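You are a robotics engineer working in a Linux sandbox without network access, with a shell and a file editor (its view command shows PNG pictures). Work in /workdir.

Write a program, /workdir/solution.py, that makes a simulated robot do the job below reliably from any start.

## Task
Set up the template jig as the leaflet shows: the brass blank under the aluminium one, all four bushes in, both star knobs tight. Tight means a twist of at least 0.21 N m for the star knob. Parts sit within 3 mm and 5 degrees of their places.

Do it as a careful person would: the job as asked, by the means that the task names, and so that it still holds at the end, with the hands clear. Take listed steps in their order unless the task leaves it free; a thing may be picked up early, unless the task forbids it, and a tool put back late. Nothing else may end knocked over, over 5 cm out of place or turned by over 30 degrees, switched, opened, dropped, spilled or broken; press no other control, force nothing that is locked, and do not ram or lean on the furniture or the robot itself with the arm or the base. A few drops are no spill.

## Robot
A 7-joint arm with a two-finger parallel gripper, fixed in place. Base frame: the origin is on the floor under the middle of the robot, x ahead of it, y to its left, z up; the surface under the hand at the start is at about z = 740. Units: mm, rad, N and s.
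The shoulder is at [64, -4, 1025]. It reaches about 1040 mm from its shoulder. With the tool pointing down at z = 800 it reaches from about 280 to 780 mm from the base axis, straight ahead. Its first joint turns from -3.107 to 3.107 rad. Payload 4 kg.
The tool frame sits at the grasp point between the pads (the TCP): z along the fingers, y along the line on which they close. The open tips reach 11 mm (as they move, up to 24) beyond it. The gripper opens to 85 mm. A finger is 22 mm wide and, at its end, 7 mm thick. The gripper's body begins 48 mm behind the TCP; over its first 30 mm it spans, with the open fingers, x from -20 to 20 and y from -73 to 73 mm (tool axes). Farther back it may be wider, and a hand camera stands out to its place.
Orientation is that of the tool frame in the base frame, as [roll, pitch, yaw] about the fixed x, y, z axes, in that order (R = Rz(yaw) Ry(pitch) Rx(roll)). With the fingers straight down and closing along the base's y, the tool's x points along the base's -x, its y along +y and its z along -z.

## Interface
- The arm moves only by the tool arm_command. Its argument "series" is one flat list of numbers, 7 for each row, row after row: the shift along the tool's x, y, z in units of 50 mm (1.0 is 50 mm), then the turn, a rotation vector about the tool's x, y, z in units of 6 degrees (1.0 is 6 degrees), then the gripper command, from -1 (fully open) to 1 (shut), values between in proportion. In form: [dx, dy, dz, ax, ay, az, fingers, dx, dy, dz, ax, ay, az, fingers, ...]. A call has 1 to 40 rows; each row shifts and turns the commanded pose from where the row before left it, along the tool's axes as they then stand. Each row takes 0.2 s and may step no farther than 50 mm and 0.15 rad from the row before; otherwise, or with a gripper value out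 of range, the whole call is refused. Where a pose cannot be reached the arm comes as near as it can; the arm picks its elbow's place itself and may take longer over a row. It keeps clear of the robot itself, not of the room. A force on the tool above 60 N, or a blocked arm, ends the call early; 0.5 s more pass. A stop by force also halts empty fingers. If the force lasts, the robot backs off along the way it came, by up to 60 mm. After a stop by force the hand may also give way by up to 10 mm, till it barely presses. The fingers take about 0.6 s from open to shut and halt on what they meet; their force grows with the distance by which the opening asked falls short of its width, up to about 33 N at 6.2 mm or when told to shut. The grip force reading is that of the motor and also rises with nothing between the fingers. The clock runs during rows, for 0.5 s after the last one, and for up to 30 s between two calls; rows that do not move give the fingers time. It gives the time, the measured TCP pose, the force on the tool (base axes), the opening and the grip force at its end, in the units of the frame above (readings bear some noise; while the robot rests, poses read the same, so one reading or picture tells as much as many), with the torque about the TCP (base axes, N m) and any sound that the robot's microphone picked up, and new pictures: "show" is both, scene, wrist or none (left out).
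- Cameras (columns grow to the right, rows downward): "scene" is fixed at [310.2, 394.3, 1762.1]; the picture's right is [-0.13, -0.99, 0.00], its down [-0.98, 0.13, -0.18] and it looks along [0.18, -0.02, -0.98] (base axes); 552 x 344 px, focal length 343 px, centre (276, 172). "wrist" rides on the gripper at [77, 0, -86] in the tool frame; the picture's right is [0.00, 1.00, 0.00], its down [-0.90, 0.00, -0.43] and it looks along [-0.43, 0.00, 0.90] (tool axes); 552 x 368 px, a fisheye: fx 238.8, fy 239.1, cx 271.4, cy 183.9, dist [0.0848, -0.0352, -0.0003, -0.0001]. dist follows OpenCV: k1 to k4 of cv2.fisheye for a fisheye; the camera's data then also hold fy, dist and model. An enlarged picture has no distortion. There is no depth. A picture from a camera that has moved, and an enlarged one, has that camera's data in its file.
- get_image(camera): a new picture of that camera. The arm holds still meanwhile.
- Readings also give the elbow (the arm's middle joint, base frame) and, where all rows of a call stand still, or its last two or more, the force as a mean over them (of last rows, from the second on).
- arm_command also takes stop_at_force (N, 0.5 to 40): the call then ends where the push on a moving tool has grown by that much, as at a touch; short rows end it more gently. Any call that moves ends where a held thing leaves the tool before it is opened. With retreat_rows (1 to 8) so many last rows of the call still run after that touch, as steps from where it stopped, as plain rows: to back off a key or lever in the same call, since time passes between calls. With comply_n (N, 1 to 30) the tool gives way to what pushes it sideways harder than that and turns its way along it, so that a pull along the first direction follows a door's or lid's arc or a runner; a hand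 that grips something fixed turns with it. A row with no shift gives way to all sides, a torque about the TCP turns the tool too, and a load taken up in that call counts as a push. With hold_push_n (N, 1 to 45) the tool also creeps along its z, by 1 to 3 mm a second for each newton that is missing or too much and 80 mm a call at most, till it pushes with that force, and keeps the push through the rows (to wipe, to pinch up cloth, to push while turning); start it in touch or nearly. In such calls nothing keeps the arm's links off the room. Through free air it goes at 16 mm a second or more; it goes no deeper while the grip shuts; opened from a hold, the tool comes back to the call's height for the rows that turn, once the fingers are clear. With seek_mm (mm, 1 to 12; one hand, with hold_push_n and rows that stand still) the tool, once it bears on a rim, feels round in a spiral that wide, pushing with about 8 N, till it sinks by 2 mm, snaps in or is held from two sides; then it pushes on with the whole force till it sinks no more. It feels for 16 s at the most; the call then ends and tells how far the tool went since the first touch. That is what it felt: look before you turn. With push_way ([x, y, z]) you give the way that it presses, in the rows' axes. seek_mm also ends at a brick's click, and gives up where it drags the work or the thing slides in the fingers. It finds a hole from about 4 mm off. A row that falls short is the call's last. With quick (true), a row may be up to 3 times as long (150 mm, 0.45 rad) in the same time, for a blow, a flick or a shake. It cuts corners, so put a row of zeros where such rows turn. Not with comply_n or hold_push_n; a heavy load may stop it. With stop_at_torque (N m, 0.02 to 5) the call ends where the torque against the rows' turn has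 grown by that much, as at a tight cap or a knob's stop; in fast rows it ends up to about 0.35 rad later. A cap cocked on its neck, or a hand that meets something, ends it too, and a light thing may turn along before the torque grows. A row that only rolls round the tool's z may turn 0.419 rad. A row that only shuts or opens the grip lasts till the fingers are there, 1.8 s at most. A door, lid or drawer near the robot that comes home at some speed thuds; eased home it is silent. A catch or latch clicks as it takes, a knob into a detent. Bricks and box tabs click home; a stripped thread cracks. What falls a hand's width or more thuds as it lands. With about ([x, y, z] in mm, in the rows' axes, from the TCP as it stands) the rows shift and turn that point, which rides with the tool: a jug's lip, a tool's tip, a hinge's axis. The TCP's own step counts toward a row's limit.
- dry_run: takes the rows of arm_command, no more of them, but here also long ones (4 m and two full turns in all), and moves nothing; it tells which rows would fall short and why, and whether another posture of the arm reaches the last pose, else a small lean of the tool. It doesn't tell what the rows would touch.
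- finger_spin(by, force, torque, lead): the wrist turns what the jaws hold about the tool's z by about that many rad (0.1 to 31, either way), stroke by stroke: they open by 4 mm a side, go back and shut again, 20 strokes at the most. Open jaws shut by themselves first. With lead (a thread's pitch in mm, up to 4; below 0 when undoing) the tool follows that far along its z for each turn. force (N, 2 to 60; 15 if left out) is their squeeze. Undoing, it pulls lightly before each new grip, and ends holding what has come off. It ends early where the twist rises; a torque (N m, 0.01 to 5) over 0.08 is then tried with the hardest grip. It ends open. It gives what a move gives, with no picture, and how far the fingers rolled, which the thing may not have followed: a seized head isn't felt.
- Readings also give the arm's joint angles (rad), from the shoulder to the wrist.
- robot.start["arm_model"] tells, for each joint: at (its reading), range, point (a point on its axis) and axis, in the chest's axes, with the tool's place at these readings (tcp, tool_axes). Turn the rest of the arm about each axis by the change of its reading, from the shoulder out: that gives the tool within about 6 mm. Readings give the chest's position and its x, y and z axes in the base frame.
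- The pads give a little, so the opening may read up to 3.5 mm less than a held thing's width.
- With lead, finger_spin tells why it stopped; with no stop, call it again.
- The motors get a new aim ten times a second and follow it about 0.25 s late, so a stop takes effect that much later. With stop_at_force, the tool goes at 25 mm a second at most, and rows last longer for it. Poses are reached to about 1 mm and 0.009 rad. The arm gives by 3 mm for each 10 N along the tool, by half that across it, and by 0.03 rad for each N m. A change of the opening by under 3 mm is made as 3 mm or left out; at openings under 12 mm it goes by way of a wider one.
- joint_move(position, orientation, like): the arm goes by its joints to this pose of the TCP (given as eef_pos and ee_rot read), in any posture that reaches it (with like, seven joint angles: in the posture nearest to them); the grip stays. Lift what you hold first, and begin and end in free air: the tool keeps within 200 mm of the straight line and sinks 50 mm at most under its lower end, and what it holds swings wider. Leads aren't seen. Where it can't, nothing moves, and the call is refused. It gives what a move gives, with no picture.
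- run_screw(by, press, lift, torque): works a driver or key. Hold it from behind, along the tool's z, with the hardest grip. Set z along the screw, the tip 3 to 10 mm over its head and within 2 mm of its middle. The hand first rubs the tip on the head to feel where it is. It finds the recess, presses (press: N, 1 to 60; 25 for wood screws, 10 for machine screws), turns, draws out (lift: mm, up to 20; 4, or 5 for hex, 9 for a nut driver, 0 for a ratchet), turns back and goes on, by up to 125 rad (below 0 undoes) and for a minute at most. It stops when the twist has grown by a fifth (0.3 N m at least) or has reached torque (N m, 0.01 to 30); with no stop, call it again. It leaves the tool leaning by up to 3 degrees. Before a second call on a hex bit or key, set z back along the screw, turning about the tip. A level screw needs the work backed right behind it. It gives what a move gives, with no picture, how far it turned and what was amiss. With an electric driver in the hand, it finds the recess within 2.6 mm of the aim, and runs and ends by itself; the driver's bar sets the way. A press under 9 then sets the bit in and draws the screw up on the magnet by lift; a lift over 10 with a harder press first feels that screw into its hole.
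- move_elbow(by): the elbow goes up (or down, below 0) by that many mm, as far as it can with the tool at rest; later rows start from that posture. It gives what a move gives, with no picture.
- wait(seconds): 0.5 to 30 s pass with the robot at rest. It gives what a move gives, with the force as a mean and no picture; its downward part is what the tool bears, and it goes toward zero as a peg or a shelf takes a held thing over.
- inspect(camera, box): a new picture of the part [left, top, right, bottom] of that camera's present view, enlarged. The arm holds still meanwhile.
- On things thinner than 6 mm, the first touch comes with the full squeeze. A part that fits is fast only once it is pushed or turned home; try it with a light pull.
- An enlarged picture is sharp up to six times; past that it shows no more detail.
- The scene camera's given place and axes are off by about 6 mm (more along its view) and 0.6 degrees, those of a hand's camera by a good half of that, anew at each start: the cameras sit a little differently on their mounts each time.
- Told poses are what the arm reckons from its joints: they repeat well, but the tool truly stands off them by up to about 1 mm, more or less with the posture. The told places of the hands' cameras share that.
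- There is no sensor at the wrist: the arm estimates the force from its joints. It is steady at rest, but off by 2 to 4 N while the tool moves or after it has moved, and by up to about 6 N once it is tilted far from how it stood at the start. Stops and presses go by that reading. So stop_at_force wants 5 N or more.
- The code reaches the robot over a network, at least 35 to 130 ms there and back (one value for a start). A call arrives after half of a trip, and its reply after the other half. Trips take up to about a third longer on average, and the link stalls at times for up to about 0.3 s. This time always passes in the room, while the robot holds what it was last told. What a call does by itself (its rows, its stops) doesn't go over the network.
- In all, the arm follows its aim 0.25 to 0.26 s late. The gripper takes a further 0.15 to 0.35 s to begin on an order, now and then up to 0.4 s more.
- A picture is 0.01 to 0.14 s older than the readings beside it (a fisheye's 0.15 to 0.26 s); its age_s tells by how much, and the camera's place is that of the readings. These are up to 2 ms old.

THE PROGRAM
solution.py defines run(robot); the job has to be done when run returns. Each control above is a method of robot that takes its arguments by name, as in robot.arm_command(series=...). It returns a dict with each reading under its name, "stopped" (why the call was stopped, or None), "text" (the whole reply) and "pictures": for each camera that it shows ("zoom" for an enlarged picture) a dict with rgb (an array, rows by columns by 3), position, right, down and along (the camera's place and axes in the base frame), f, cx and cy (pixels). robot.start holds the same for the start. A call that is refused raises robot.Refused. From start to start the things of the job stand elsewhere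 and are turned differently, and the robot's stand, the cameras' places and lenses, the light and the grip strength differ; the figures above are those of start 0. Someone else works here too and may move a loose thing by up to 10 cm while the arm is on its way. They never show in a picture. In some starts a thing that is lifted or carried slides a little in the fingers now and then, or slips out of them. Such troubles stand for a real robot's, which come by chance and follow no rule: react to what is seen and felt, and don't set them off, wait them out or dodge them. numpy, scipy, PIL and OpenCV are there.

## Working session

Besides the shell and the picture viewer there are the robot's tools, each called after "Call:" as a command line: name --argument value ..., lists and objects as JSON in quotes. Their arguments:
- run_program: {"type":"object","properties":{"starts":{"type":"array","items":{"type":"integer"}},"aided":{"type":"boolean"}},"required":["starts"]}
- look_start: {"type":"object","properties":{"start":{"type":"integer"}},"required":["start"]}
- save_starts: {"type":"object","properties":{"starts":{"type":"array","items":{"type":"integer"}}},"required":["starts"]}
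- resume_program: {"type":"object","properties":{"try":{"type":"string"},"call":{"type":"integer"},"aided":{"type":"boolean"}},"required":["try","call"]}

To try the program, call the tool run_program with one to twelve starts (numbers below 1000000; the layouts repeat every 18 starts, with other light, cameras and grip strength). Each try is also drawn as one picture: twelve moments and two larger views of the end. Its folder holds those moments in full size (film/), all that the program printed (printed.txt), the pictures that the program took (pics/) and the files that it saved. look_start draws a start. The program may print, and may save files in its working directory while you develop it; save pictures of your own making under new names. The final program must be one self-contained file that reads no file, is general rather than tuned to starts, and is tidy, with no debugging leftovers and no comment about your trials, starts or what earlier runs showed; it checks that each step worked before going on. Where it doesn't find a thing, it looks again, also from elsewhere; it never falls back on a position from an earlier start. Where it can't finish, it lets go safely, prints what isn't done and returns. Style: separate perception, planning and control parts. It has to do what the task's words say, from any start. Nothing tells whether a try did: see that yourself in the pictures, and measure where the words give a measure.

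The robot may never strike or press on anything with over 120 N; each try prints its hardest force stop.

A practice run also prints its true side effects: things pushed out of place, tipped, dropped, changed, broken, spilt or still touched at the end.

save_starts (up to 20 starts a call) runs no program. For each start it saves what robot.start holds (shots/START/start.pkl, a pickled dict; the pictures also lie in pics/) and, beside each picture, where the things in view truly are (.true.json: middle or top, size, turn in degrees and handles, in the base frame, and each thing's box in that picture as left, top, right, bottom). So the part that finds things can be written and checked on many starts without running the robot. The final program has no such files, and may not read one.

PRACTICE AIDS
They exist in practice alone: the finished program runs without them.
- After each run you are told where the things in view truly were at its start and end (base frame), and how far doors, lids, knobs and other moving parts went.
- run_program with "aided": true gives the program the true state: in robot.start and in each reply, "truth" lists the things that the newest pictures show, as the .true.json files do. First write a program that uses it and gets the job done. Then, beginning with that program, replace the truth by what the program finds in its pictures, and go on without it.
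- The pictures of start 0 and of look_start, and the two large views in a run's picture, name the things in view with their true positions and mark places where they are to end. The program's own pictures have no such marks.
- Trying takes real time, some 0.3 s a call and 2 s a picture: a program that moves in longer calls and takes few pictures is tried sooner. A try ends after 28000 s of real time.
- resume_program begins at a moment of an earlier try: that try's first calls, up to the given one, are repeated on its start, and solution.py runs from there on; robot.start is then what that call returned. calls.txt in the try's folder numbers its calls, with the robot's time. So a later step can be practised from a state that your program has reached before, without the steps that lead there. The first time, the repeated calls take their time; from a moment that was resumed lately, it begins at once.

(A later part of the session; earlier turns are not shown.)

```bash
cd /workdir; wc -l src/*.py; cat src/4_control.py | head -420
```

```text
   404 src/1_models.py
   476 src/2_perception.py
   481 src/3_planning.py
   578 src/4_control.py
  1939 src/all.py
  3878 total


# ========================================================================================= control

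TOUCH = 7.0         # N, at which a guarded move stops
PUSH = 13.0         # N, with which a part is pushed along its chamfers
KNOB_TORQUE = 0.45  # N m; about twice what counts as tight
THREAD_LEAD = 1.25
MOTOR_STEP = np.repeat([1.0, 0.009], 3)  # how finely a pose is reached, in shift and in turn
TABLE_LEVEL = 740.0
ATTEMPTS = 20
SURVEY_SPOTS = ((-240, -110), (0, -110), (240, -110), (240, 150), (0, 150), (-240, 150))  # in the base's frame


class Arm:
    """The robot's controls, in terms of poses. Rows are steps from the commanded pose, the aim."""

    def __init__(self, robot):
        self.robot, self.reading, self.fingers = robot, robot.start, -1.0
        self.aim = self.pose
        self.lens = robot.start['pictures']['wrist']
        self.mount = inv(self.pose) @ camera_pose(self.lens)

    @property
    def pose(self):
        return pose(self.reading['eef_pos'], Rotation.from_euler('xyz', self.reading['ee_rot']).as_rotvec())

    @property
    def opening(self):
        return self.reading['opening']

    @property
    def twisted(self):
        """Whether the shoulder or the wrist has flipped over, which leaves the joints little range."""
        return np.abs(self.reading['joint angles'])[[2, 4]].max() > 1.75

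    def follow(self, poses, still=0, **options):
        """Runs a row to each pose, then some that stand still. Tells why the arm stopped early, if it did."""
        poses = list(poses)
        while poses or still:
            path, poses = [self.aim, *poses[:36]], poses[36:]
            steps = [inv(before) @ after for before, after in zip(path, path[1:])]
            rows = [[*step[:3, 3] / 50, *np.degrees(turn_of(step)) / 6, self.fingers] for step in steps]
            if not poses:
                rows, still = rows + [[0] * 6 + [self.fingers]] * still, 0
            self.reading = self.robot.arm_command(series=np.ravel(rows).tolist(), **options)
            self.aim = self.pose if self.reading['stopped'] else path[-1]
            if self.reading['stopped']:
                return self.reading['stopped']
        return None

    def go(self, goal):
        return self.follow(blend(self.aim, goal), still=2)

    def settle(self, within):
        """In free air: makes up for a drift of the aim, till the tool is within so many of the motors' steps of it."""
        goal = self.aim
        for _ in range(4):
            drift = inv(goal) @ self.pose
            steps = np.r_[drift[:3, 3], turn_of(drift)] / MOTOR_STEP
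            if np.abs(steps).max() < within:
                return True
            made_up = (steps - np.clip(steps / 4, -0.25, 0.25)) * (np.abs(steps) > 0.55) * MOTOR_STEP
            self.aim = goal @ pose(made_up[:3], made_up[3:])
            if self.go(goal):
                break
        self.aim = self.pose
        return False

    def slide(self, shift, force):
        """Goes slowly along a straight line, and stops at a touch."""
        start, count = self.aim, max(1, int(np.ceil(norm(shift) / 4)))
        return self.follow([pose(shift * (i + 1) / count) @ start for i in range(count)], 1, stop_at_force=force)

    def lower(self, depth, force=TOUCH):
        return self.slide(-depth * UP, force)

    def lift(self, height):
        return self.slide(height * UP, 2 * PUSH)

    def seek(self, radius):
        """Feels round for the hole that the held part has just missed."""
        self.follow([], 3, hold_push_n=10, seek_mm=radius, push_way=(-UP @ self.aim[:3, :3]).tolist())
        self.aim = self.pose

    def spin(self):
        """Turns the knob between the fingers some turns on. Tells whether it has come tight."""
        self.reading = self.robot.finger_spin(by=31, lead=THREAD_LEAD, torque=KNOB_TORQUE, force=20)
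        self.aim = self.pose
        return 'twist' in (self.reading['stopped'] or '')

    def aim_fingers(self, opening):
        """Sets the opening that the next move takes on its way."""
        self.fingers = float(np.clip(1 - 2 * opening / FULL_OPENING, -1, 1))

    def grip(self, opening):
        self.aim_fingers(opening)
        self.follow([], still=1)

    def unwind(self, goal):
        """Goes to a pose in free air, and into the plain posture with the elbow up."""
        plain = np.array([bearing(goal[:3, 3]), 0.5, 0, 1.5, 0, 1.1, swivel_of(goal)])
        angles = Rotation.from_matrix(goal[:3, :3]).as_euler('xyz')
        try:
            self.reading = self.robot.joint_move(position=goal[:3, 3].tolist(), orientation=angles.tolist(),
                                                 like=plain.tolist())
        except self.robot.Refused:
            self.aim = self.pose
            self.go(goal)
        else:
            self.aim = self.pose if self.reading['stopped'] else goal
            self.follow([], still=2)

    def view(self, picture):
        return View(picture, self.pose, self.mount, [hand_at(self.pose, self.opening)])

    def look(self):
        return self.view(self.robot.get_image(camera='wrist')['pictures']['wrist'])

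    def zoom(self, points, margin=0.0):
        """An enlarged picture of some points and so many mm round them."""
        seen = carry(inv(self.pose @ self.mount), points)
        pixels, size = lens(self.lens, seen), np.array(self.lens['rgb'].shape[1::-1])
        half = np.ptp(pixels, axis=0).max() / 2 + margin * self.lens['f'] / norm(seen, axis=1).mean()
        half = np.clip(half, 32, size.min() / 2)
        middle = np.clip((pixels.min(0) + pixels.max(0)) / 2, half, size - half)
        box = [int(edge) for edge in (*(middle - half), *(middle + half))]
        return self.view(self.robot.inspect(camera='wrist', box=box)['pictures']['zoom'])

    def scene(self):
        picture = self.robot.get_image(camera='scene')['pictures']['scene']
        return View(picture, camera_pose(picture), np.eye(4))


class Job:
    """What is known of the bench, and the steps of the job."""

    def __init__(self, robot):
        self.arm = Arm(robot)
        self.base = self.bench = self.ground = None
        self.held, self.transfer = None, None  # the part in the fingers, in the tool's frame, and its plan
        self.lost = {}                         # for a shape that is missing: where it was last, and likely poses
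        self.shunned, self.choosy = [], True   # picks that have failed, and whether a detour for comfort is allowed
        self.loose, self.fixtures, self.seated, self.tight = [], [], {}, set()

    # ---------------------------------------------------------------------------- getting about

    def things(self, without=None):
        return [thing for thing in (self.base, *self.fixtures, *self.seated.values(), *self.loose)
                if thing is not without]

    def terrain(self, without=None):
        return Terrain(self.ground, self.things(without))

    def cross_to(self, goal):
        """Goes to a pose, over all that stands on the bench. Tells whether it got there."""
        arm = self.arm
        points = hand_points(round(arm.opening), 0)
        if self.held:
            points = np.vstack([points, carry(self.held.pose, self.held.shape.shell)])
        arrived = not arm.follow(route(self.terrain(), arm.aim, goal, points), still=2) and arm.settle(1.3)
        self.check_hold()
        return arrived

    def travel(self, goal):
        if self.arm.twisted or not self.cross_to(goal):
            self.regain_posture()
            if not self.cross_to(goal):
                raise FellShort('a move fell short')

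    def check_hold(self):
        if self.held and self.arm.opening < self.transfer.grasp.width - 6:
            shape, where = self.held.shape, carry(self.arm.pose, self.held.middle)
            self.lost[shape], self.held = (where, [self.transfer.start, self.transfer.goal]), None
            raise Setback(f'the {shape.name} slipped out of the fingers')

    def regain_posture(self):
        """Draws the hand back from the walls, and there undoes whatever twist the arm has got into."""
        home = drawn_in(bearing(self.base.middle), 430, -60)
        self.cross_to(pose(home[:3, 3], turn_of(self.arm.aim)))
        self.arm.unwind(home)

    # ------------------------------------------------------------------------ looking at the bench

    def find_base(self):
        arm = self.arm
        outward = bearing(arm.pose[:3, 3])
        for swing in (None, 0.0, 0.6, -0.6):
            if swing is not None:  # draw the arm out of the scene camera's way
                arm.unwind(drawn_in(outward + swing, 300, 50))
            view = arm.scene()
            guess = propose(view, BASE, np.r_[SHOULDER[:2], TABLE_LEVEL], 800, 1, step=3.0)[0]
            if not guess.seen:
                continue
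            facing = yawed(bearing(guess.middle) - np.pi / 2)
            guess.pose = guess.nearest(facing)
            above = aimed(guess.middle, 390, pose(turn=turn_of(guess.pose)) @ downward(np.pi / 2))
            arm.follow(blend(arm.aim, pose(above[:3, 3], turn_of(arm.aim))))
            arm.unwind(above)
            view = arm.look()
            guess = propose(view, BASE, guess.pose[:3, 3], 60, 1)[0]
            if guess.seen:
                guess.pose = guess.nearest(facing)
                self.base = refine([view], guess, [6, 6, 6, 0.002, 0.002, 0.05], 4, passes=(3, 2, 1))
                return view
        raise Unfinished('the base is nowhere to be seen')

    def calibrate(self):
        """Looks at the base from all sides, to learn how the camera sits on the hand, and where the walls are."""
        arm = self.arm
        wide, close = [self.find_base()], []
        level = pose(turn=turn_of(self.base.pose))
        for heading, pitch, distance, along in ((0.5, 0.6, 390, 0), (0.5, 0.2, 260, 0), (0, 0.05, 200, 40),
                                                (0, 0.65, 230, 0), (0.5, 0.7, 200, 0), (1, 0.05, 200, -40),
                                                (1, 0.55, 230, 0)):
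            target = carry(self.base.pose, [along, 0, 16])
            if arm.follow(blend(arm.aim, aimed(target, distance, level @ downward(heading * np.pi, pitch))), still=3):
                raise Unfinished('the arm cannot move freely over the base')
            if distance > 300:
                wide.append(arm.look())
            else:
                close.append(arm.zoom(self.base.outline, 10))
        arm.mount, self.base = calibrate(close, self.base)
        if not self.base.seen:
            raise Unfinished('the views of the base do not agree')
        self.bench = BenchMap(self.base.pose)
        for view in wide:
            view.mount = arm.mount
            self.bench.add(view)
        self.ground = Ground(self.bench, [])

    def overlook(self, spot, distance, radius, way=-UP):
        """An enlarged picture of the table round a spot, or None where the arm cannot look there."""
        tool = viewpoint(self.terrain(), spot, distance, way)
        if tool is None:
            return None
        self.arm.aim_fingers(FULL_OPENING)
        try:
            self.travel(tool)
        except Setback:
            return None
        return self.arm.zoom(spot[None], radius)

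    def survey(self):
        """Finds the parts as they are laid out round the base."""
        sightings = []
        for x, y in SURVEY_SPOTS:
            spot = carry(self.base.pose, [x, y, 0])
            view = self.overlook(spot, 340, 180)
            if view:
                self.bench.add(view)
                for shape in {HOLDER, THUMB_NUT, *(seat.shape for seat in SEATS)} - {PIN}:
                    sightings += detect(view, shape, spot + UP * shape.stands[0], 190)
        for thing in distinct(sightings, [self.base]):
            (self.fixtures if thing.shape in (HOLDER, THUMB_NUT) else self.loose).append(thing)
        for holder in [thing for thing in self.fixtures if thing.shape is HOLDER][:1]:
            self.loose += [Thing(PIN, holder.pose @ pose((side * SOCKET_X, 0, 4)), holder.score) for side in SIDES]
        self.fixtures += [Thing(BATTENS, raised(part.pose, -BATTEN_HEIGHT)) for part in self.loose
                          if part.shape in PLATES]
        self.ground = Ground(self.bench, self.things())

    def examine(self, shape, spot, hints, ignored):
        """Looks at a spot from three sides for a part of a shape, however it lies. Tells whether it is there."""
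        ways = [carry(yawed(bearing(spot) + side * 2 * np.pi / 3) @ pitched(-0.55), -UP) for side in (-1, 0, 1)]
        views = [view for way in ways if (view := self.overlook(spot, 175 + shape.radius, shape.span + 35, way))]
        things, terrain = self.things(), self.terrain()
        fresh_views = [view.beyond(things, self.ground.frame, ignored & ~self.ground.skirting) for view in views]
        found = identify(views, fresh_views, shape, spot, hints, things) if views else []
        resting = [refine(views, terrain.settled(part), ON_LEVEL, 2, things) for part in found]
        for part in found + resting:
            part.score = borne_out(views, part, things)
        possible = [part for part in found + resting if terrain.bears(part)
                    and not any(reaches_into(part, other) for other in things if other not in self.loose)]
        part = max(possible, key=lambda part: part.score + 0.05 * (part in resting), default=None)
        if part is None or not part.seen:
            return False
        neighbours = [other for other in self.loose if norm(other.middle - spot) < shape.span + 25]
        self.loose.append(Thing(shape, terrain.eased(part), part.score))
        for other in neighbours:  # the part may have knocked them aside as it fell
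            if other.shape not in PLATES and borne_out(views, other, self.things(other)) < 0.3:
                self.miss(other, other.middle)
        return True

    def leads(self, shape, near, hints, reach):
        """Where to examine for a missing part, with the hints that apply there and what to ignore.

        First come the hints, then whatever looks like the part or has turned up since the survey, then all else.
        """
        def unexplained(view, spot, ignored, count):
            places = novelties(view.beyond(self.things(), self.ground.frame, ignored), shape, spot, count)
            return [(self.terrain().perch(view.eye, place), [], ignored) for place in places]

        walls = self.ground.walls
        surveyed = walls | ~self.ground.table
        for hint in hints:
            if norm((hint[:3, 3] - near)[:2]) < 60:
                yield Thing(shape, hint).middle, [hint], surveyed
        spots = [carry(self.base.pose, [x, y, 0]) for x, y in product((-300, -100, 100, 300), (-160, 20, 200))]
        spots = sorted((spot for spot in spots if norm(spot - near) < reach), key=lambda spot: norm(spot - near))
        views = []
        for foot in [np.r_[near[:2], self.base.pose[2, 3]], *spots]:
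            spot = foot + 10 * UP
            view = self.overlook(spot, 270, 140)
            if view:
                views.append((view, spot))
                upright = [part for rise in shape.stands for part in detect(view, shape, foot + rise * UP, 140)]
                for part in distinct(upright, self.things()):
                    yield part.middle, [part.pose], surveyed
                yield from unexplained(view, spot, surveyed, 2)
        for ignored, (view, spot) in product((walls, walls & ~self.ground.skirting), views):
            yield from unexplained(view, spot, ignored, 4)

    def search(self, shape, reach=np.inf):
        """Looks for a missing part within some reach of where it was last."""
        near, hints = self.lost.pop(shape, (self.base.middle, []))
        examined = []
        for spot, *clues in self.leads(shape, near, hints, reach):
            if norm(spot - near) < reach and all(norm(spot - earlier) > 15 + shape.span / 4 for earlier in examined):
                if self.examine(shape, spot, *clues):
                    return
                examined.append(spot)
        self.lost[shape] = near, []

    # -------------------------------------------------------------------------------- moving a part

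    def choose(self, shape):
        """The loose part of a shape that is nearest to the base; first looks for any that is missing."""
        def known():
            return sorted((part for part in self.loose if part.shape is shape), key=lambda part: -part.score)

        needed = sum(seat.shape is shape and seat not in self.seated for seat in SEATS)
        if len(known()) < needed:
            self.search(shape)
        for knocked in list(self.lost):  # whatever has been knocked aside may now be in the fingers' way
            self.search(knocked, 90)
        if not known():
            raise Unfinished(f'no {shape.name} is to be found')
        return min(known()[:needed], key=lambda part: norm(part.middle - self.base.middle))

    def plan(self, part, goal):
        """How to move a part on. For one that cannot be gripped where it lies, room is made instead."""
        transfer = plan_transfer(self.terrain(part), part, goal, self.shunned, self.choosy)
        if transfer:
            return transfer
        for other in bystanders(part, self.loose):
            if plan_transfer(self.terrain(other), other, None, self.shunned, False):
                self.move(other, None)
                raise Setback(f'a {other.shape.name} had to be taken out of the way')
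        self.push(part)
        raise Setback(f'the {part.shape.name} had to be pushed into the open')

    def push(self, part):
        push = Stranded(self.terrain(part), part).best_push(self.shunned)
        if push is None:
            raise Unfinished(f'the {part.shape.name} lies where the hand cannot get at it')
        self.shunned.append(push.tool)
        if self.reach_down(push.tool, push.opening, 2.3 if part.shape.thin else -0.7):
            self.arm.slide(push.stroke, PUSH)
        self.arm.lift(30)
        self.miss(part, part.middle + (self.arm.pose - push.tool)[:3, 3] * [1, 1, 0])

    def miss(self, part, near):
        self.loose.remove(part)
        self.lost[part.shape] = near, []

    def sight(self, part, transfer):
        """Makes sure of a part's place."""
        self.arm.aim_fingers(transfer.grasp.width + 2 * transfer.grasp.play)
        self.travel(lookout(self.terrain(), part, transfer))
        seen = refine([self.arm.zoom(part.outline, 15)], part, ON_LEVEL, 8, self.things(part))
        if seen.score < min(part.shape.sure, 0.75 * part.score):
            self.miss(part, part.middle)
            raise Setback(f'the {part.shape.name} is not where it was seen')
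        part.pose = self.terrain(part).eased(seen)

    def reach_down(self, tool, opening, beyond=0.0):
        """Brings the fingers gently down to a pose, or on till they touch. Tells whether they got there."""
        arm = self.arm
        lowest = carry(tool, hand_points(round(opening), 0))[:, 2].min() - self.base.pose[2, 3]
        height = max(KNOB.height + 6 - lowest, 28)
        arm.aim_fingers(opening)
        self.travel(raised(tool, height))
        arm.lower(height + beyond)
        return arm.pose[2, 3] - tool[2, 3] < 2.5

    def pick(self, part, transfer):
        arm, grasp = self.arm, transfer.grasp
        opening = grasp.width + 2 * grasp.play
        clearance = -self.terrain(part).rises(transfer.pick[None], hand_points(grasp.width, grasp.play))[0, 0]
        if self.reach_down(transfer.pick, opening, 7 * (part.shape.thin and clearance < 3)):
            arm.grip(0)
            if abs(arm.opening - grasp.width) < 3.5:
                in_tool = inv(arm.pose) @ transfer.start
                in_tool[1, 3] = inv(grasp.tool)[1, 3]  # the jaws centre what they take
                self.loose.remove(part)
                self.held, self.transfer = Thing(part.shape, in_tool), transfer
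                arm.lift(20)
                self.check_hold()
                return
            arm.grip(opening)
        self.shunned.append(transfer.pick)
        arm.lift(30)
        raise Setback(f'the fingers did not close on the {part.shape.name}')

    def headroom(self, goal):
        """How far over a goal the held part is clear of all that stands there, and the hand round it too."""
        hand = carry(inv(self.held.pose), hand_points(self.transfer.grasp.width, 0))
        return np.clip(self.terrain().rises(goal[None], np.vstack([self.held.shape.surface, hand]))[0, 0], 0, 50)

    def line_up(self, goal, height, guide):
        """Hovers at a height over a goal and looks at the held part and at what is to guide it.

        Gives the tool's pose that would have the part at its goal, and that goal as it was seen.
        """
        arm, shape = self.arm, self.held.shape
        self.travel(raised(goal, height) @ inv(self.held.pose))
        outline = np.vstack([carry(at, shape.rims[0]) for at in (goal, arm.pose @ self.held.pose)])
        view = arm.zoom(outline, 30 if shape.radius < 30 else 15)
        seen = in_fingers(view, self.held)
        if seen.score > 0.5:
```

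```bash
cd /workdir; sed -n 420,580p src/4_control.py
```

```text
        if seen.score > 0.5:
            self.held = seen
        if guide:
            others = [Thing(shape, arm.pose @ self.held.pose), *self.things(guide)]
            shown = refine([view], guide, [0.5, 0.5, 0.1, 0.0005, 0.0005, 0.003], 2, others)
            if shown.score > 0.25:
                goal = shown.pose @ inv(guide.pose) @ goal
        return goal @ inv(self.held.pose), goal

    def place(self, goal, short, guide=None):
        """Puts the held part at its goal, or within `short` over it, lets go and rises. Gives it as expected.

        A part that is merely set down, with no guide, may in the end be let go from somewhat higher up.
        """
        arm, shape = self.arm, self.held.shape
        entry = max(self.terrain().rises(goal[None], shape.surface)[0, 0], 0)
        fitted = entry > 6  # whether it has to be threaded into or onto something
        slack = min(short + 2.5, entry - 3) if fitted else short + 4
        for attempt in range(4):
            tool, seen = self.line_up(goal, self.headroom(goal) + 16, guide)
            height = self.headroom(goal) + 4
            arm.go(raised(tool, height))
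            arm.settle(0.65 if fitted else 1.3)
            arm.lower(height + 1.5, PUSH if fitted and shape not in PLATES else TOUCH)
            self.check_hold()
            if fitted and arm.pose[2, 3] - tool[2, 3] > slack and (attempt or shape not in PLATES):
                arm.seek(2 + attempt)
                self.check_hold()
            if arm.pose[2, 3] - tool[2, 3] <= slack + (0 if guide else 7 * attempt):
                arm.grip(self.transfer.grasp.width + 2 * FINGER_PLAY[1])
                self.held = None
                arm.lift(25)
                return Thing(shape, seen)
            arm.lift(tool[2, 3] + height + 6 - arm.pose[2, 3])
            self.check_hold()
        raise Setback(f'the {shape.name} does not go down')

    def look_back(self, expected):
        """Backs away from a part that has just been let go, and finds how it stands."""
        arm = self.arm
        arm.aim_fingers(min(arm.opening + 20, FULL_OPENING))
        arm.go(raised(arm.aim, 20) @ pose((0, 0, -15)))
        view = arm.zoom(expected.outline, 20)
        part = refine([view], expected, [1, 1, 2, 0.02, 0.02, 0.08], 4, self.things())
        if not (part.seen and fits(part, expected.pose)):
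            self.lost[part.shape] = expected.middle, [expected.pose]
            raise Setback(f'the {part.shape.name} did not stay as it was put')
        self.loose.append(refine([view], expected, ON_LEVEL, 3, self.things()))
        return self.loose[-1]

    def put_back(self):
        self.shunned.append(self.transfer.pick)
        self.look_back(self.place(refuge(self.terrain(), self.held, self.transfer), 0))

    def move(self, part, goal, guide=None):
        """Takes a part to a goal, or to a free spot on the way there. Gives it as it stands afterwards."""
        transfer = self.plan(part, goal)
        try:
            self.sight(part, transfer)
            transfer = self.plan(part, goal)
            self.pick(part, transfer)
        except FellShort:
            self.shunned.append(transfer.pick)
            raise
        self.choosy &= transfer.final
        return self.look_back(self.place(transfer.goal, transfer.short, guide if transfer.final else None))

    def target(self, seat):
        """Where a seat truly is, and the thing that it is part of: the bushes go by the template."""
        if seat.shape in (SMALL_BUSH, LARGE_BUSH):
            under = next(under for under in SEATS if under.shape is TEMPLATE)
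            return self.seated[under].pose @ inv(under.pose) @ seat.pose, self.seated[under]
        return self.base.pose @ seat.pose, self.base

    def fill(self, seat):
        """Brings a part to a seat."""
        goal, guide = self.target(seat)
        self.shunned, self.choosy = [], True
        for _ in range(ATTEMPTS):
            try:
                if self.held:
                    self.put_back()
                part = self.choose(seat.shape)
                if not fits(part, goal):
                    part = self.move(part, goal, guide)
                if fits(part, goal):
                    self.loose.remove(part)
                    at = np.r_[part.middle[:2], goal[2, 3]]
                    self.seated[seat] = Thing(seat.shape, pose(at, UP * heading_of(part.nearest(goal))))
                    return
            except Setback as setback:
                print(f'Trying again: {setback}.')
        raise Unfinished(f'the {seat.shape.name} would not go into its place')

    # ------------------------------------------------------------------------------------ the job

    def tighten(self, seat):
        """Spins a knob down its stud until it is tight, and sees that it has come down on the clamp."""
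        arm = self.arm
        down = raised(self.base.pose @ seat.pose, -KNOB_TRAVEL)
        for _ in range(3):
            tool = spinning_pose(self.seated[seat])
            twisted = self.reach_down(tool, 44) and any(arm.spin() for _ in range(4))
            arm.grip(44)
            arm.lift(25)
            knob = self.knob_at(down)
            self.regain_posture()
            if knob.seen:
                self.seated[seat] = knob
                if twisted and fits(knob, down):
                    self.tight.add(seat)
                    return
        raise Unfinished('a star knob does not come tight')

    def knob_at(self, down):
        """A knob on its stud, at whatever height and turn it stands."""
        arm = self.arm
        arm.aim_fingers(FULL_OPENING)
        arm.go(raised(arm.aim, 30))
        view = arm.zoom(carry(down, KNOB.rims[0]), 25)
        tries = [Thing(KNOB, raised(down @ yawed(turn), rise))
                 for rise in (0, KNOB_TRAVEL / 2, KNOB_TRAVEL) for turn in np.arange(6) * np.pi / 18]
        others = [thing for thing in self.things() if thing.shape is not KNOB]
        return max((refine([view], knob, [0.5, 0.5, 2, 0.005, 0.005, 0.1], 2, others) for knob in tries),
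                   key=lambda knob: knob.score)

    def assemble(self):
        self.calibrate()
        self.survey()
        for seat in SEATS:
            self.fill(seat)
            if seat.shape is KNOB:
                self.tighten(seat)

    def withdraw(self):
        """Puts down what is held, and takes the hand clear."""
        arm = self.arm
        if self.held:
            try:
                self.place(self.transfer.start, 0)
            except Setback:
                arm.lower(60)
        self.held = None
        arm.grip(min(arm.opening + 10, FULL_OPENING))
        arm.lift(max(TABLE_LEVEL + 180 - arm.pose[2, 3], 1))

    def undone(self):
        return ([f'{seat.shape.name} not in place' for seat in SEATS if seat not in self.seated]
                + ['star knob not tight' for seat in SEATS if seat.shape is KNOB and seat not in self.tight])


def run(robot):
    job = Job(robot)
    try:
        job.assemble()
    except (Unfinished, Setback, robot.Refused) as trouble:
        print(f'Stopping: {trouble}.')
    job.withdraw()
    print('Not done: ' + '; '.join(job.undone()) if job.undone() else 'The jig is set up and both knobs are tight.')
```

```bash
cd /workdir; cat src/2_perception.py
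```

```text
# ====================================================================================== perception

ON_LEVEL = np.array([6, 6, 0.3, 0.002, 0.002, 0.1])  # how far off a thing may be that stands on a known level
ANYHOW = np.array([6, 6, 5, 0.2, 0.2, 0.2])
VIEW_ERROR = np.array([1, 1, 1, 0.002, 0.002, 0.002])  # by how much two views of the same thing may disagree
SHARP = 0.12  # the contrast from which a line is an edge, not grain
FINE = (1.2, 0.7, 0.4, 0.25)  # the distances, in mm, within which edges are matched, pass by pass


def camera_pose(picture):
    axes = np.stack([picture['right'], picture['down'], picture['along']], 1)
    return pose(picture['position'], turn_of(axes))


def lens(picture, points):
    """The pixels at which points of the camera's frame appear."""
    depth = np.maximum(points[..., 2:], 1.0)
    slope = points[..., :2] / depth
    if 'dist' in picture:
        spread = np.maximum(norm(slope, axis=-1, keepdims=True), 1e-9)
        angle = np.arctan(spread)
        slope = slope / spread * angle * np.polyval([*picture['dist'][::-1], 1], angle ** 2)
    return slope * [picture['f'], picture.get('fy', picture['f'])] + [picture['cx'], picture['cy']]


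def sample(image, pixels):
    pixels = pixels.astype(np.float32)
    return cv2.remap(image, pixels[..., 0], pixels[..., 1], cv2.INTER_LINEAR)


def tint(rgb):
    """Redness and blueness on a log scale, where a colour cast is a mere offset."""
    red, green, blue = np.moveaxis(np.log(rgb + 8.0), -1, 0)
    return np.stack([red - green, blue - green], -1)


class EdgeMap:
    """The edges of an image: their energy, and their direction as a doubled angle, which ignores polarity."""

    def __init__(self, rgb, valid):
        image = cv2.GaussianBlur(np.sqrt(rgb.astype(np.float32) + 10), (0, 0), 0.8)
        across, down = (cv2.Sobel(image, cv2.CV_32F, *order, scale=1 / 8) for order in ((1, 0), (0, 1)))
        self.tensor = np.stack([(across ** 2 - down ** 2).sum(2), (2 * across * down).sum(2),
                                (across ** 2 + down ** 2).sum(2)], -1)
        self.tensor *= valid[..., None]
        energy = self.tensor[..., 2]
        self.grain = 5 * float(np.median(energy[energy > 0])) + 1e-3 if energy.any() else 1.0
        around = (energy + cv2.GaussianBlur(energy, (0, 0), 2)) / 2 + self.grain
        self.field = self.tensor[..., :2] / around[..., None]


def doubled(normals):
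    return np.stack([normals[:, 0] ** 2 - normals[:, 1] ** 2, 2 * normals[:, 0] * normals[:, 1]], 1)


class View:
    """A picture, with the pose of what carries the camera and the camera's mount on that."""

    def __init__(self, picture, carrier, mount, blockers=(), heeded=None):
        self.picture, self.carrier, self.mount, self.blockers = picture, carrier, mount, list(blockers)
        self.rgb = picture['rgb']
        self.heeded = np.ones(self.rgb.shape[:2], np.uint8) if heeded is None else heeded

    @property
    def camera(self):
        return self.carrier @ self.mount

    @property
    def eye(self):
        return self.camera[:3, 3]

    @cached_property
    def edge_map(self):
        return EdgeMap(self.rgb, self.heeded)

    def project(self, points):
        return lens(self.picture, carry(inv(self.camera), points))

    def scale(self, point):
        """Pixels to the mm at a point."""
        return self.picture['f'] / max(carry(inv(self.camera), point)[2], 50)

    def shows(self, points, others=()):
        pixels = self.project(points)
        shown = np.all((pixels > 3) & (pixels < np.array(self.rgb.shape[1::-1]) - 4), axis=1)
        for thing in (*self.blockers, *others):
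            shown[shown] = ~thing.hides(points[shown], self.eye)
        return shown

    def from_above(self, frame, half, step):
        """The picture laid on a frame's xy plane, with y along the rows; and where that is valid."""
        line = np.arange(-half, half + step / 2, step)
        grid = carry(frame, np.stack(np.broadcast_arrays(line[None, :], line[:, None], 0.0), -1).reshape(-1, 3))
        grid = grid.reshape(len(line), len(line), 3)
        blur = 0.35 * step * self.scale(frame[:3, 3])
        pixels = self.project(grid)
        image = sample(cv2.GaussianBlur(self.rgb, (0, 0), blur) if blur > 0.6 else self.rgb, pixels)
        coarse = grid[::4, ::4]
        valid = self.shows(coarse.reshape(-1, 3)).reshape(coarse.shape[:2]).astype(np.uint8)
        valid = cv2.erode(np.kron(valid, np.ones((4, 4), np.uint8)), np.ones((11, 11), np.uint8))
        return image, valid[:len(line), :len(line)] * sample(self.heeded, pixels) > 0

    def beyond(self, things, frame, ignored):
        """An enlarged view without what known things account for, and without some cells of a bench map.

        Of broad things only the edges are left out, since a part may lie on top of them.
        """
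        corners = np.float32(list(product((-40, 40), repeat=2))) + carry(inv(frame), self.eye)[:2]
        to_picture = cv2.findHomography(corners + BenchMap.HALF,
                                        self.project(carry(frame, np.c_[corners, np.zeros(4)])))[0]
        heeded = 1 - cv2.warpPerspective(ignored.astype(np.uint8), to_picture, self.rgb.shape[1::-1])
        for thing in (*things, *self.blockers):
            width = int(self.scale(thing.middle) * (10 if thing.shape is BATTENS else 3)) + 2
            for block in (*thing.shape.prisms, *thing.shape.holes):
                rims = carry(thing.pose, [block.rim(z, 2)[0] for z in (block.low, block.high)])
                if carry(inv(self.camera), rims)[..., 2].min() > 25:
                    rims = np.rint(self.project(rims)).astype(np.int32)
                    hull = cv2.convexHull(np.vstack(rims))
                    cv2.polylines(heeded, [*rims, hull], True, 0, width)
                    if block.half[:2].min() < 12 or thing in self.blockers:
                        cv2.fillConvexPoly(heeded, hull, 0)
        return View(self.picture, self.carrier, self.mount, self.blockers, heeded)

    def on_level(self, pixel, level):
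        """The point at a height that a pixel of an enlarged picture shows."""
        slope = (np.asarray(pixel) - [self.picture['cx'], self.picture['cy']]) / self.picture['f']
        ray = self.camera[:3, :3] @ [*slope, 1]
        return self.eye + ray * (level - self.eye[2]) / ray[2]

    def tint_of(self, thing):
        bulk = thing.shape.prisms[0]
        outline = self.project(carry(thing.pose, np.vstack([bulk.rim(z)[0] for z in (bulk.low, bulk.high)])))
        inside = np.zeros(self.rgb.shape[:2], np.uint8)
        cv2.fillConvexPoly(inside, cv2.convexHull(np.clip(outline, -5000, 5000).astype(np.int32)), 1)
        return np.median(tint(self.rgb[inside > 0]), axis=0) if inside.any() else np.full(2, np.nan)

    @cached_property
    def table_tint(self):
        """The table is the bluest of the large areas in view."""
        tints = tint(cv2.blur(self.rgb, (5, 5))[::4, ::4]).reshape(-1, 2)
        blueness = tints[:, 1] - tints[:, 0]
        return np.median(tints[np.abs(blueness - np.percentile(blueness, 85)) < 0.05], axis=0)


class Trace:
    """The edges of a thing that a view should show."""

    def __init__(self, view, thing, others=()):
        points, tangents = thing.shape.edges(carry(inv(thing.pose), view.eye))
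        shown = view.shows(carry(thing.pose, points), others)
        self.view, self.points, self.tangents = view, points[shown], tangents[shown]
        self.share = shown.mean()
        self.scale = view.scale(thing.middle)
        self.worth = max(thing.shape.radius, thing.shape.height) / 2  # so many independent points; neighbours err alike

    def pixels(self, seen_at):
        """The edge points' pixels, with the thing at a pose in the camera's frame."""
        return lens(self.view.picture, carry(seen_at, self.points))

    def normals(self, seen_at):
        way = lens(self.view.picture, carry(seen_at, self.points + 0.01 * self.tangents)) - self.pixels(seen_at)
        return way[:, ::-1] * [-1, 1] / np.maximum(norm(way, axis=1, keepdims=True), 1e-9)

    def best_shift(self, seen_at, reach):
        """The shift in the picture, of so many mm at the most, that lays the edges best on the picture's."""
        step = max(1.0, reach * self.scale / 20)
        line = np.arange(-20, 21) * step
        shifts = np.stack(np.meshgrid(line, line), -1).reshape(-1, 2)
        shifts = shifts[norm(shifts, axis=1) <= reach * self.scale]
        field = cv2.GaussianBlur(self.view.edge_map.field, (0, 0), max(0.7 * step, 0.3 * self.scale))
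        found = sample(field, self.pixels(seen_at)[:, None] + shifts)
        return shifts[np.argmax(np.einsum('psk,pk->s', found, doubled(self.normals(seen_at))))]

    def match(self, seen_at, within):
        """For each edge point: how far along its normal the picture's edge lies, and how surely."""
        width = max(within * self.scale, 0.9)
        offsets = np.arange(-np.ceil(5 * width), np.ceil(5 * width) + 1) / 2
        normals, edges = self.normals(seen_at), self.view.edge_map
        line = self.pixels(seen_at)[:, None] + offsets[:, None] * normals[:, None]
        sideways = normals[:, None, ::-1] * [-1, 1] * min(0.3 * self.scale, 2)
        tensor = sum(sample(edges.tensor, line + side * sideways) for side in (-1, 0, 1)) / 3
        lined_up = np.einsum('pok,pk->po', tensor[..., :2], doubled(normals))
        strength = cv2.GaussianBlur(np.sqrt(np.maximum(2 * lined_up - tensor[..., 2], 0)), (5, 1), 1.0)
        before, here, after = strength[:, :-2], strength[:, 1:-1], strength[:, 2:]
        places = offsets[1:-1] + 0.25 * (before - after) / np.minimum(before - 2 * here + after, -1e-9)
        peaks = (here >= before) & (here > after)
        merit = peaks * here / (here + np.sqrt(edges.grain)) * np.exp(-0.5 * (places / width) ** 2)
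        best = (np.arange(len(merit)), merit.argmax(1))
        return np.where(peaks, places, 0)[best], merit[best]


def align(traces, seen_at, spread, reach=0.0, passes=FINE):
    """Finds the numbers that lay the traces on their pictures, and the score there.

    seen_at(numbers, trace) gives the traced thing's pose in the camera's frame. The numbers are
    expected within about `spread` of nought, and the edges within `reach` of where they are drawn.
    """
    traces = [trace for trace in traces if len(trace.points) >= 12]
    numbers = np.zeros(len(spread))
    if not traces:
        return numbers, 0.0

    def improve(findings):
        stiffness, pull = np.eye(len(spread)), -numbers / spread
        for trace, (offsets, weights) in zip(traces, findings):
            pixels, normals = trace.pixels(seen_at(numbers, trace)), trace.normals(seen_at(numbers, trace))
            slopes = np.stack([((trace.pixels(seen_at(numbers + nudge, trace)) - pixels) * normals).sum(1)
                               for nudge in np.diag(spread) / 100], 1) * 100
            weights = weights * trace.worth / max(len(offsets), 60) / max(0.12 * trace.scale, 0.4) ** 2
            stiffness += slopes.T @ (slopes * weights[:, None])
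            pull += slopes.T @ (offsets * weights)
        return numbers + spread * np.linalg.solve(stiffness, pull)

    if reach:
        drawn = [seen_at(numbers, trace) for trace in traces]
        numbers = improve([(trace.normals(at) @ trace.best_shift(at, reach), np.ones(len(trace.points)))
                           for trace, at in zip(traces, drawn)])
    for within in np.repeat(passes, 2):
        numbers = improve([trace.match(seen_at(numbers, trace), within) for trace in traces])
    merits = [trace.match(seen_at(numbers, trace), 0.35)[1].mean() * min(1, 2.5 * trace.share) for trace in traces]
    return numbers, float(np.mean(merits))


def refine(views, thing, spread=ON_LEVEL, reach=0.0, others=(), axes=np.eye(4), passes=FINE):
    """The thing where the views show it. The spread is along and about the given axes, through its middle."""
    pivot = pose(thing.middle, turn_of(axes))
    numbers, score = align([Trace(view, thing, others) for view in views],
                           lambda by, trace: inv(trace.view.camera) @ nudged(thing.pose, by, pivot),
                           np.asarray(spread, float), reach, passes)
    return Thing(thing.shape, nudged(thing.pose, numbers, pivot), score)


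def stencil(cells, normals, half):
    """An image of edge points, given in cells from its middle, for matching with an EdgeMap's field."""
    cells = np.clip(np.rint(cells).astype(int) + half, 0, 2 * half)
    image = np.zeros((2 * half + 1, 2 * half + 1, 2), np.float32)
    np.add.at(image, (cells[:, 1], cells[:, 0]), doubled(normals) / len(cells))
    return image


def propose(view, shape, spot, radius, count, step=None):
    """The likeliest places of a shape that stands upright at the spot's height, within a square round the spot."""
    step = step or (1.0 if shape.radius < 40 else 2.0)
    level, half, reach = shape.prisms[0].high, int(shape.radius / step) + 2, int(np.ceil(radius / step))
    points, tangents = shape.edges(UP * 1e5)
    top = np.abs(points[:, 2] - level) < 2
    count_of_turns = 1 if shape.turns == ROUND else int(2 * np.pi / shape.turns * shape.radius / (2.5 * step)) + 1
    turns = [yawed(2 * np.pi / shape.turns * i / count_of_turns) for i in range(count_of_turns)]
    field = EdgeMap(*view.from_above(pose(spot + UP * level), (reach + half) * step, step)).field
    scores = np.array([cv2.matchTemplate(field, stencil(carry(turn, points[top])[:, :2] / step,
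                                                        carry(turn @ yawed(np.pi / 2), tangents[top]), half),
                                         cv2.TM_CCORR) for turn in turns])
    best, found = scores.max(0), []
    for _ in range(count):
        _, score, _, (column, row) = cv2.minMaxLoc(best)
        place = pose(spot + step * np.array([column - reach, row - reach, 0]))
        found.append(Thing(shape, place @ turns[scores[:, row, column].argmax()], score))
        cv2.circle(best, (column, row), int(shape.prisms[0].half[:2].min() / step), -1.0, -1)
    return found


@lru_cache(maxsize=None)
def attitudes(shape):
    """Poses about the shape's middle that cover every way in which it may come to rest."""
    headings = np.arange(0, np.pi if shape.turns == 2 else 2 * np.pi, min(5 / shape.span, 0.3))
    if shape.turns > 2:
        pitches, rolls = [0], range(0, 91 if shape.flips else 181, 15)
    else:
        pitches, rolls = range(-20, 21, 10), [*range(-45, 46, 15), *[-70, 70, 90] * bool(shape.tilts)]
    spins = (0, 20, 40) if shape is KNOB else [0]
    return [yawed(heading) @ pitched(pitch) @ rolled(roll) @ yawed(spin) @ pose(-UP * shape.height / 2)
            for heading, (pitch, roll, spin) in product(headings, np.radians(list(product(pitches, rolls, spins))))
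            if shape.turns < ROUND or roll % np.pi or not heading]


def glimpse(views, shape, spot, reach):
    """For each attitude of a shape, the place near a spot at which the views show it best; the likeliest first."""
    step = max(shape.span / 30, 1.0)
    line = np.arange(-reach, reach + 1, step)
    places = spot + np.stack(np.meshgrid(line, line, line), -1).reshape(-1, 3)
    half, leeway = int(1.2 * shape.span / step), int(1.8 * reach / step)
    crops = []
    for view in views:
        cell, middle, size = step * view.scale(spot), view.project(spot), 2 * (half + leeway) + 1
        pixels = middle + cell * (np.moveaxis(np.mgrid[:size, :size][::-1], 0, -1) - half - leeway)
        coarse = sample(cv2.GaussianBlur(view.rgb, (0, 0), 0.35 * cell), pixels)
        field = cv2.GaussianBlur(EdgeMap(coarse, sample(view.heeded, pixels)).field, (0, 0), 0.7)
        shifts = np.clip(np.rint((view.project(places) - middle) / cell).astype(int) + leeway, 0, 2 * leeway)
        crops.append((view, cell, middle, field, shifts @ [1, 2 * leeway + 1]))
    found = []
    for attitude in attitudes(shape):
        thing, scores = Thing(shape, pose(spot) @ attitude), 0
        for view, cell, middle, field, shifts in crops:
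            points, tangents = shape.edges(carry(inv(thing.pose), view.eye))
            start, ahead = (view.project(carry(thing.pose, at)) for at in (points, points + 0.01 * tangents))
            normals = (ahead - start)[:, ::-1] * [-1, 1] / (norm(ahead - start, axis=1, keepdims=True) + 1e-9)
            fit = cv2.matchTemplate(field, stencil((start - middle) / cell, normals, half), cv2.TM_CCORR)
            scores = scores + fit.ravel()[shifts] / len(views)
        found.append(Thing(shape, pose(places[scores.argmax()]) @ attitude, scores.max()))
    return sorted(found, key=lambda thing: -thing.score)


def novelties(view, shape, spot, count):
    """The points, at the spot's height, round which a view shows the most edges within a shape's size."""
    scale, image = view.scale(spot), np.sqrt(view.rgb.astype(np.float32) + 10)
    sharp = norm(cv2.GaussianBlur(image, (0, 0), 1) - cv2.GaussianBlur(image, (0, 0), 2), axis=2)  # shadows are soft
    strength = np.clip(sharp / SHARP - 1, 0, 1) * view.heeded
    size = int((shape.span + 5) * scale)
    dome = np.maximum(1 - (np.hypot(*np.mgrid[-size:size + 1, -size:size + 1]) / size) ** 4, 0)
    length = cv2.filter2D(strength, -1, dome, borderType=cv2.BORDER_CONSTANT) / (3 * scale)  # of edge, in mm
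    found = []
    while len(found) < count and length.max() > 0.6 * shape.span:
        pixel = cv2.minMaxLoc(length)[3]
        found.append(view.on_level(pixel, spot[2]))
        cv2.circle(length, pixel, int(1.5 * size), 0.0, -1)
    return found


def has_colour(view, thing):
    """Whether a thing's colour, measured against the table's, suits its shape."""
    red, blue = view.tint_of(thing) - view.table_tint
    return {None: True,
            'wood': red > 0.2 and blue < -0.22 and red > -0.62 * blue,
            'brass': blue < -0.35 and red < -0.62 * blue,
            'red': red > 0.55 and red > -1.8 * blue,
            'grey': red < 0.35 and -0.35 < blue < 0.2,
            'blue': blue > 0.12}[thing.shape.colour]


def borne_out(views, thing, others):
    """A thing's score in views that may disagree a little."""
    return np.mean([refine([view], thing, VIEW_ERROR, 0, others).score for view in views])


def identify(views, fresh_views, shape, spot, hints, others):
    """The poses in which close views may show a shape near a spot.

    A pose has to explain edges of the fresh views, which leave out what is known, unless it grew out of a hint.
    """
    def fitted(guess, reach=0):
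        return refine(views, guess, ANYHOW, reach, others, passes=(3, 2, *FINE))

    found = sorted(map(fitted, glimpse(fresh_views, shape, spot, 18 + shape.span / 4)[:240]),
                   key=lambda thing: -thing.score)
    found = [thing for thing in found if refine(fresh_views, thing, passes=()).score > 0.1][:12]
    hinted = [fitted(Thing(shape, hint), reach) for hint in hints for reach in (0, 8)]
    found += [thing for thing in hinted if not any(reaches_into(thing, other) for other in others)]
    verdict = all if shape.colour == 'grey' else any  # glare makes anything look grey
    return [thing for thing in found if verdict(has_colour(view, thing) for view in views)]


def detect(view, shape, spot, radius):
    """The things of a shape that a view shows standing upright at the spot's height, round the spot."""
    found = [refine([view], guess, ON_LEVEL, 3) for guess in propose(view, shape, spot, radius, 4)
             if guess.score > 0.2 and has_colour(view, guess)]
    return [thing for thing in found if thing.seen]


def in_fingers(view, expected):
    """A held part, given in the tool's frame, where it shows. It may have slid down, or been knocked askew."""
    thing = Thing(expected.shape, view.carrier @ expected.pose)
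    across = view.carrier[:3, 1]
    jaws = pose(thing.middle, UP * np.arctan2(-across[0], across[1]))

    def fit(slide, pitch, spread, reach, doubt):
        start = Thing(thing.shape, nudged(thing.pose, [0, 0, -slide, 0, np.radians(pitch), 0], jaws))
        found = refine([view], start, spread, reach, axes=jaws)
        return found.score - doubt, found

    findings = [fit(0, 0, [0.6, 0.6, 0.5, 0.003, 0.005, 0.003], 2, 0)]
    findings += [fit(slide, 0, [0.4, 0.6, 2, 0.003, 0.005, 0.003], 2, 0.03) for slide in np.arange(2, 22, 2.5)]
    if max(merit for merit, _ in findings) < 0.6:
        findings += [fit(slide, pitch, [5, 0.6, 5, 0.05, 0.1, 0.1], 10, 0.08)
                     for slide in (0, 6) for pitch in (0, 6, -6, 14, -14, 25, -25)]
    _, best = max(findings, key=lambda finding: finding[0])
    return Thing(expected.shape, inv(view.carrier) @ best.pose, best.score)


def fits(part, goal):
    """Whether a part stands at a goal, with some margin to what the job allows."""
    error = inv(goal) @ part.nearest(goal)
    shift = part.middle - carry(goal, UP * part.shape.height / 2)
    turn = turn_of(error)[:2 if part.shape.turns > 2 else 3]  # round parts and knobs may stand turned anyhow
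    return norm(shift[:2]) < 2 and abs(shift[2]) < 2.2 and norm(turn) < np.radians(4.5)


def reaches_into(one, other, roughly=False):
    """Whether the middle of one thing's bulk lies within another's."""
    bulk = other.shape.prisms[0]
    inside = carry(inv(other.pose) @ one.pose, one.shape.prisms[0].centre) - bulk.centre
    return bulk.distance(inside[:2]) < 3 * roughly and abs(inside[2]) < bulk.half[2] + roughly * one.shape.height / 5


def distinct(sightings, known=()):
    """The best sighting of each thing, leaving out what is known already.

    Glare bleaches brass, but nothing tints aluminium: a blank that looks yellow in any view is the brass one.
    """
    kept = []
    for thing in sorted(sightings, key=lambda thing: -thing.score - 0.2 * (thing.shape is BRASS_BLANK)):
        if not any(reaches_into(thing, other, True) or reaches_into(other, thing, True) for other in (*known, *kept)):
            kept.append(thing)
    return kept


def calibrate(views, base):
    """The wrist camera's true mount and the base's pose, from views of the base from many sides."""
    mount = views[0].mount
    loose = np.array([6, 6, 6, 0.008, 0.008, 0.02])
    seen = {view: inv(view.camera) @ refine([view], base, loose, 14, passes=(3, 2, *FINE)).pose for view in views}
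    spread = np.array([8, 8, 8, 0.002, 0.002, 0.03, 4, 4, 4, 0.01, 0.01, 0.01])

    def placed(by):
        return base.pose @ pose(by[:3], by[3:6]), mount @ pose(by[6:9], by[9:])

    def misfit(by):
        at, mounted = placed(by)
        errors = [inv(at) @ view.carrier @ mounted @ seen[view] for view in views]
        return np.concatenate([np.r_[error[:3, 3], 100 * turn_of(error)] for error in errors] + [by / spread / 3])

    start = least_squares(misfit, np.zeros(12), loss='soft_l1', f_scale=0.5, x_scale=spread).x

    def seen_at(by, trace):
        at, mounted = placed(start + by)
        return inv(trace.view.carrier @ mounted) @ at

    numbers, score = align([Trace(view, base) for view in views], seen_at, spread, passes=(1.0, 0.7, 0.5))
    at, mounted = placed(start + numbers)
    return mounted, Thing(BASE, pose(at[:3, 3], UP * heading_of(at)), score)


def disc(radius):
    return cv2.getStructuringElement(cv2.MORPH_ELLIPSE, (2 * radius + 1, 2 * radius + 1))


def grown(mask, cells):
    return cv2.distanceTransform((~mask).astype(np.uint8), cv2.DIST_L2, 5) <= cells


class BenchMap:
    """Where bare table has been seen, on a grid in the base's frame; y points away from the robot."""
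    HALF, STEP = 640, 2

    def __init__(self, frame):
        self.frame = frame
        self.bare = np.zeros((2 * self.HALF // self.STEP + 1,) * 2, bool)

    def add(self, view):
        image, valid = view.from_above(self.frame, self.HALF, self.STEP)
        off = tint(cv2.blur(image, (3, 3))) - view.table_tint
        self.bare |= valid & (np.abs(off[..., 1] - off[..., 0]) < 0.095)

    @property
    def table(self):
        """The one connected stretch of bare table."""
        solid = cv2.morphologyEx(self.bare.astype(np.uint8), cv2.MORPH_OPEN, disc(2))
        _, labels, stats, _ = cv2.connectedComponentsWithStats(solid)
        return labels == 1 + np.argmax(stats[1:, cv2.CC_STAT_AREA])

    def covered_by(self, parts):
        """The cells in which some parts, or their shadows, hide the table."""
        covered = np.zeros(self.bare.shape, np.uint8)
        for part in parts:
            outline = (carry(inv(self.frame), part.outline)[:, :2] + self.HALF) / self.STEP
            cv2.fillConvexPoly(covered, cv2.convexHull(outline.astype(np.int32)), 1)
        return grown(covered > 0, 15 / self.STEP)

    def walls(self, covered):
        """All that is too broad to be a part and may be tall: the walls, the leaflets, and what is unseen."""
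        table = self.table
        low = ~grown(~grown(table, 55 / self.STEP), 55 / self.STEP) | table
        before_table = (np.cumsum(low, axis=0) == 0) & low.any(0)
        broad = ~(low | before_table)
        return grown(broad | grown(broad, 16 / self.STEP) & ~(table | covered | before_table), 6 / self.STEP)
```

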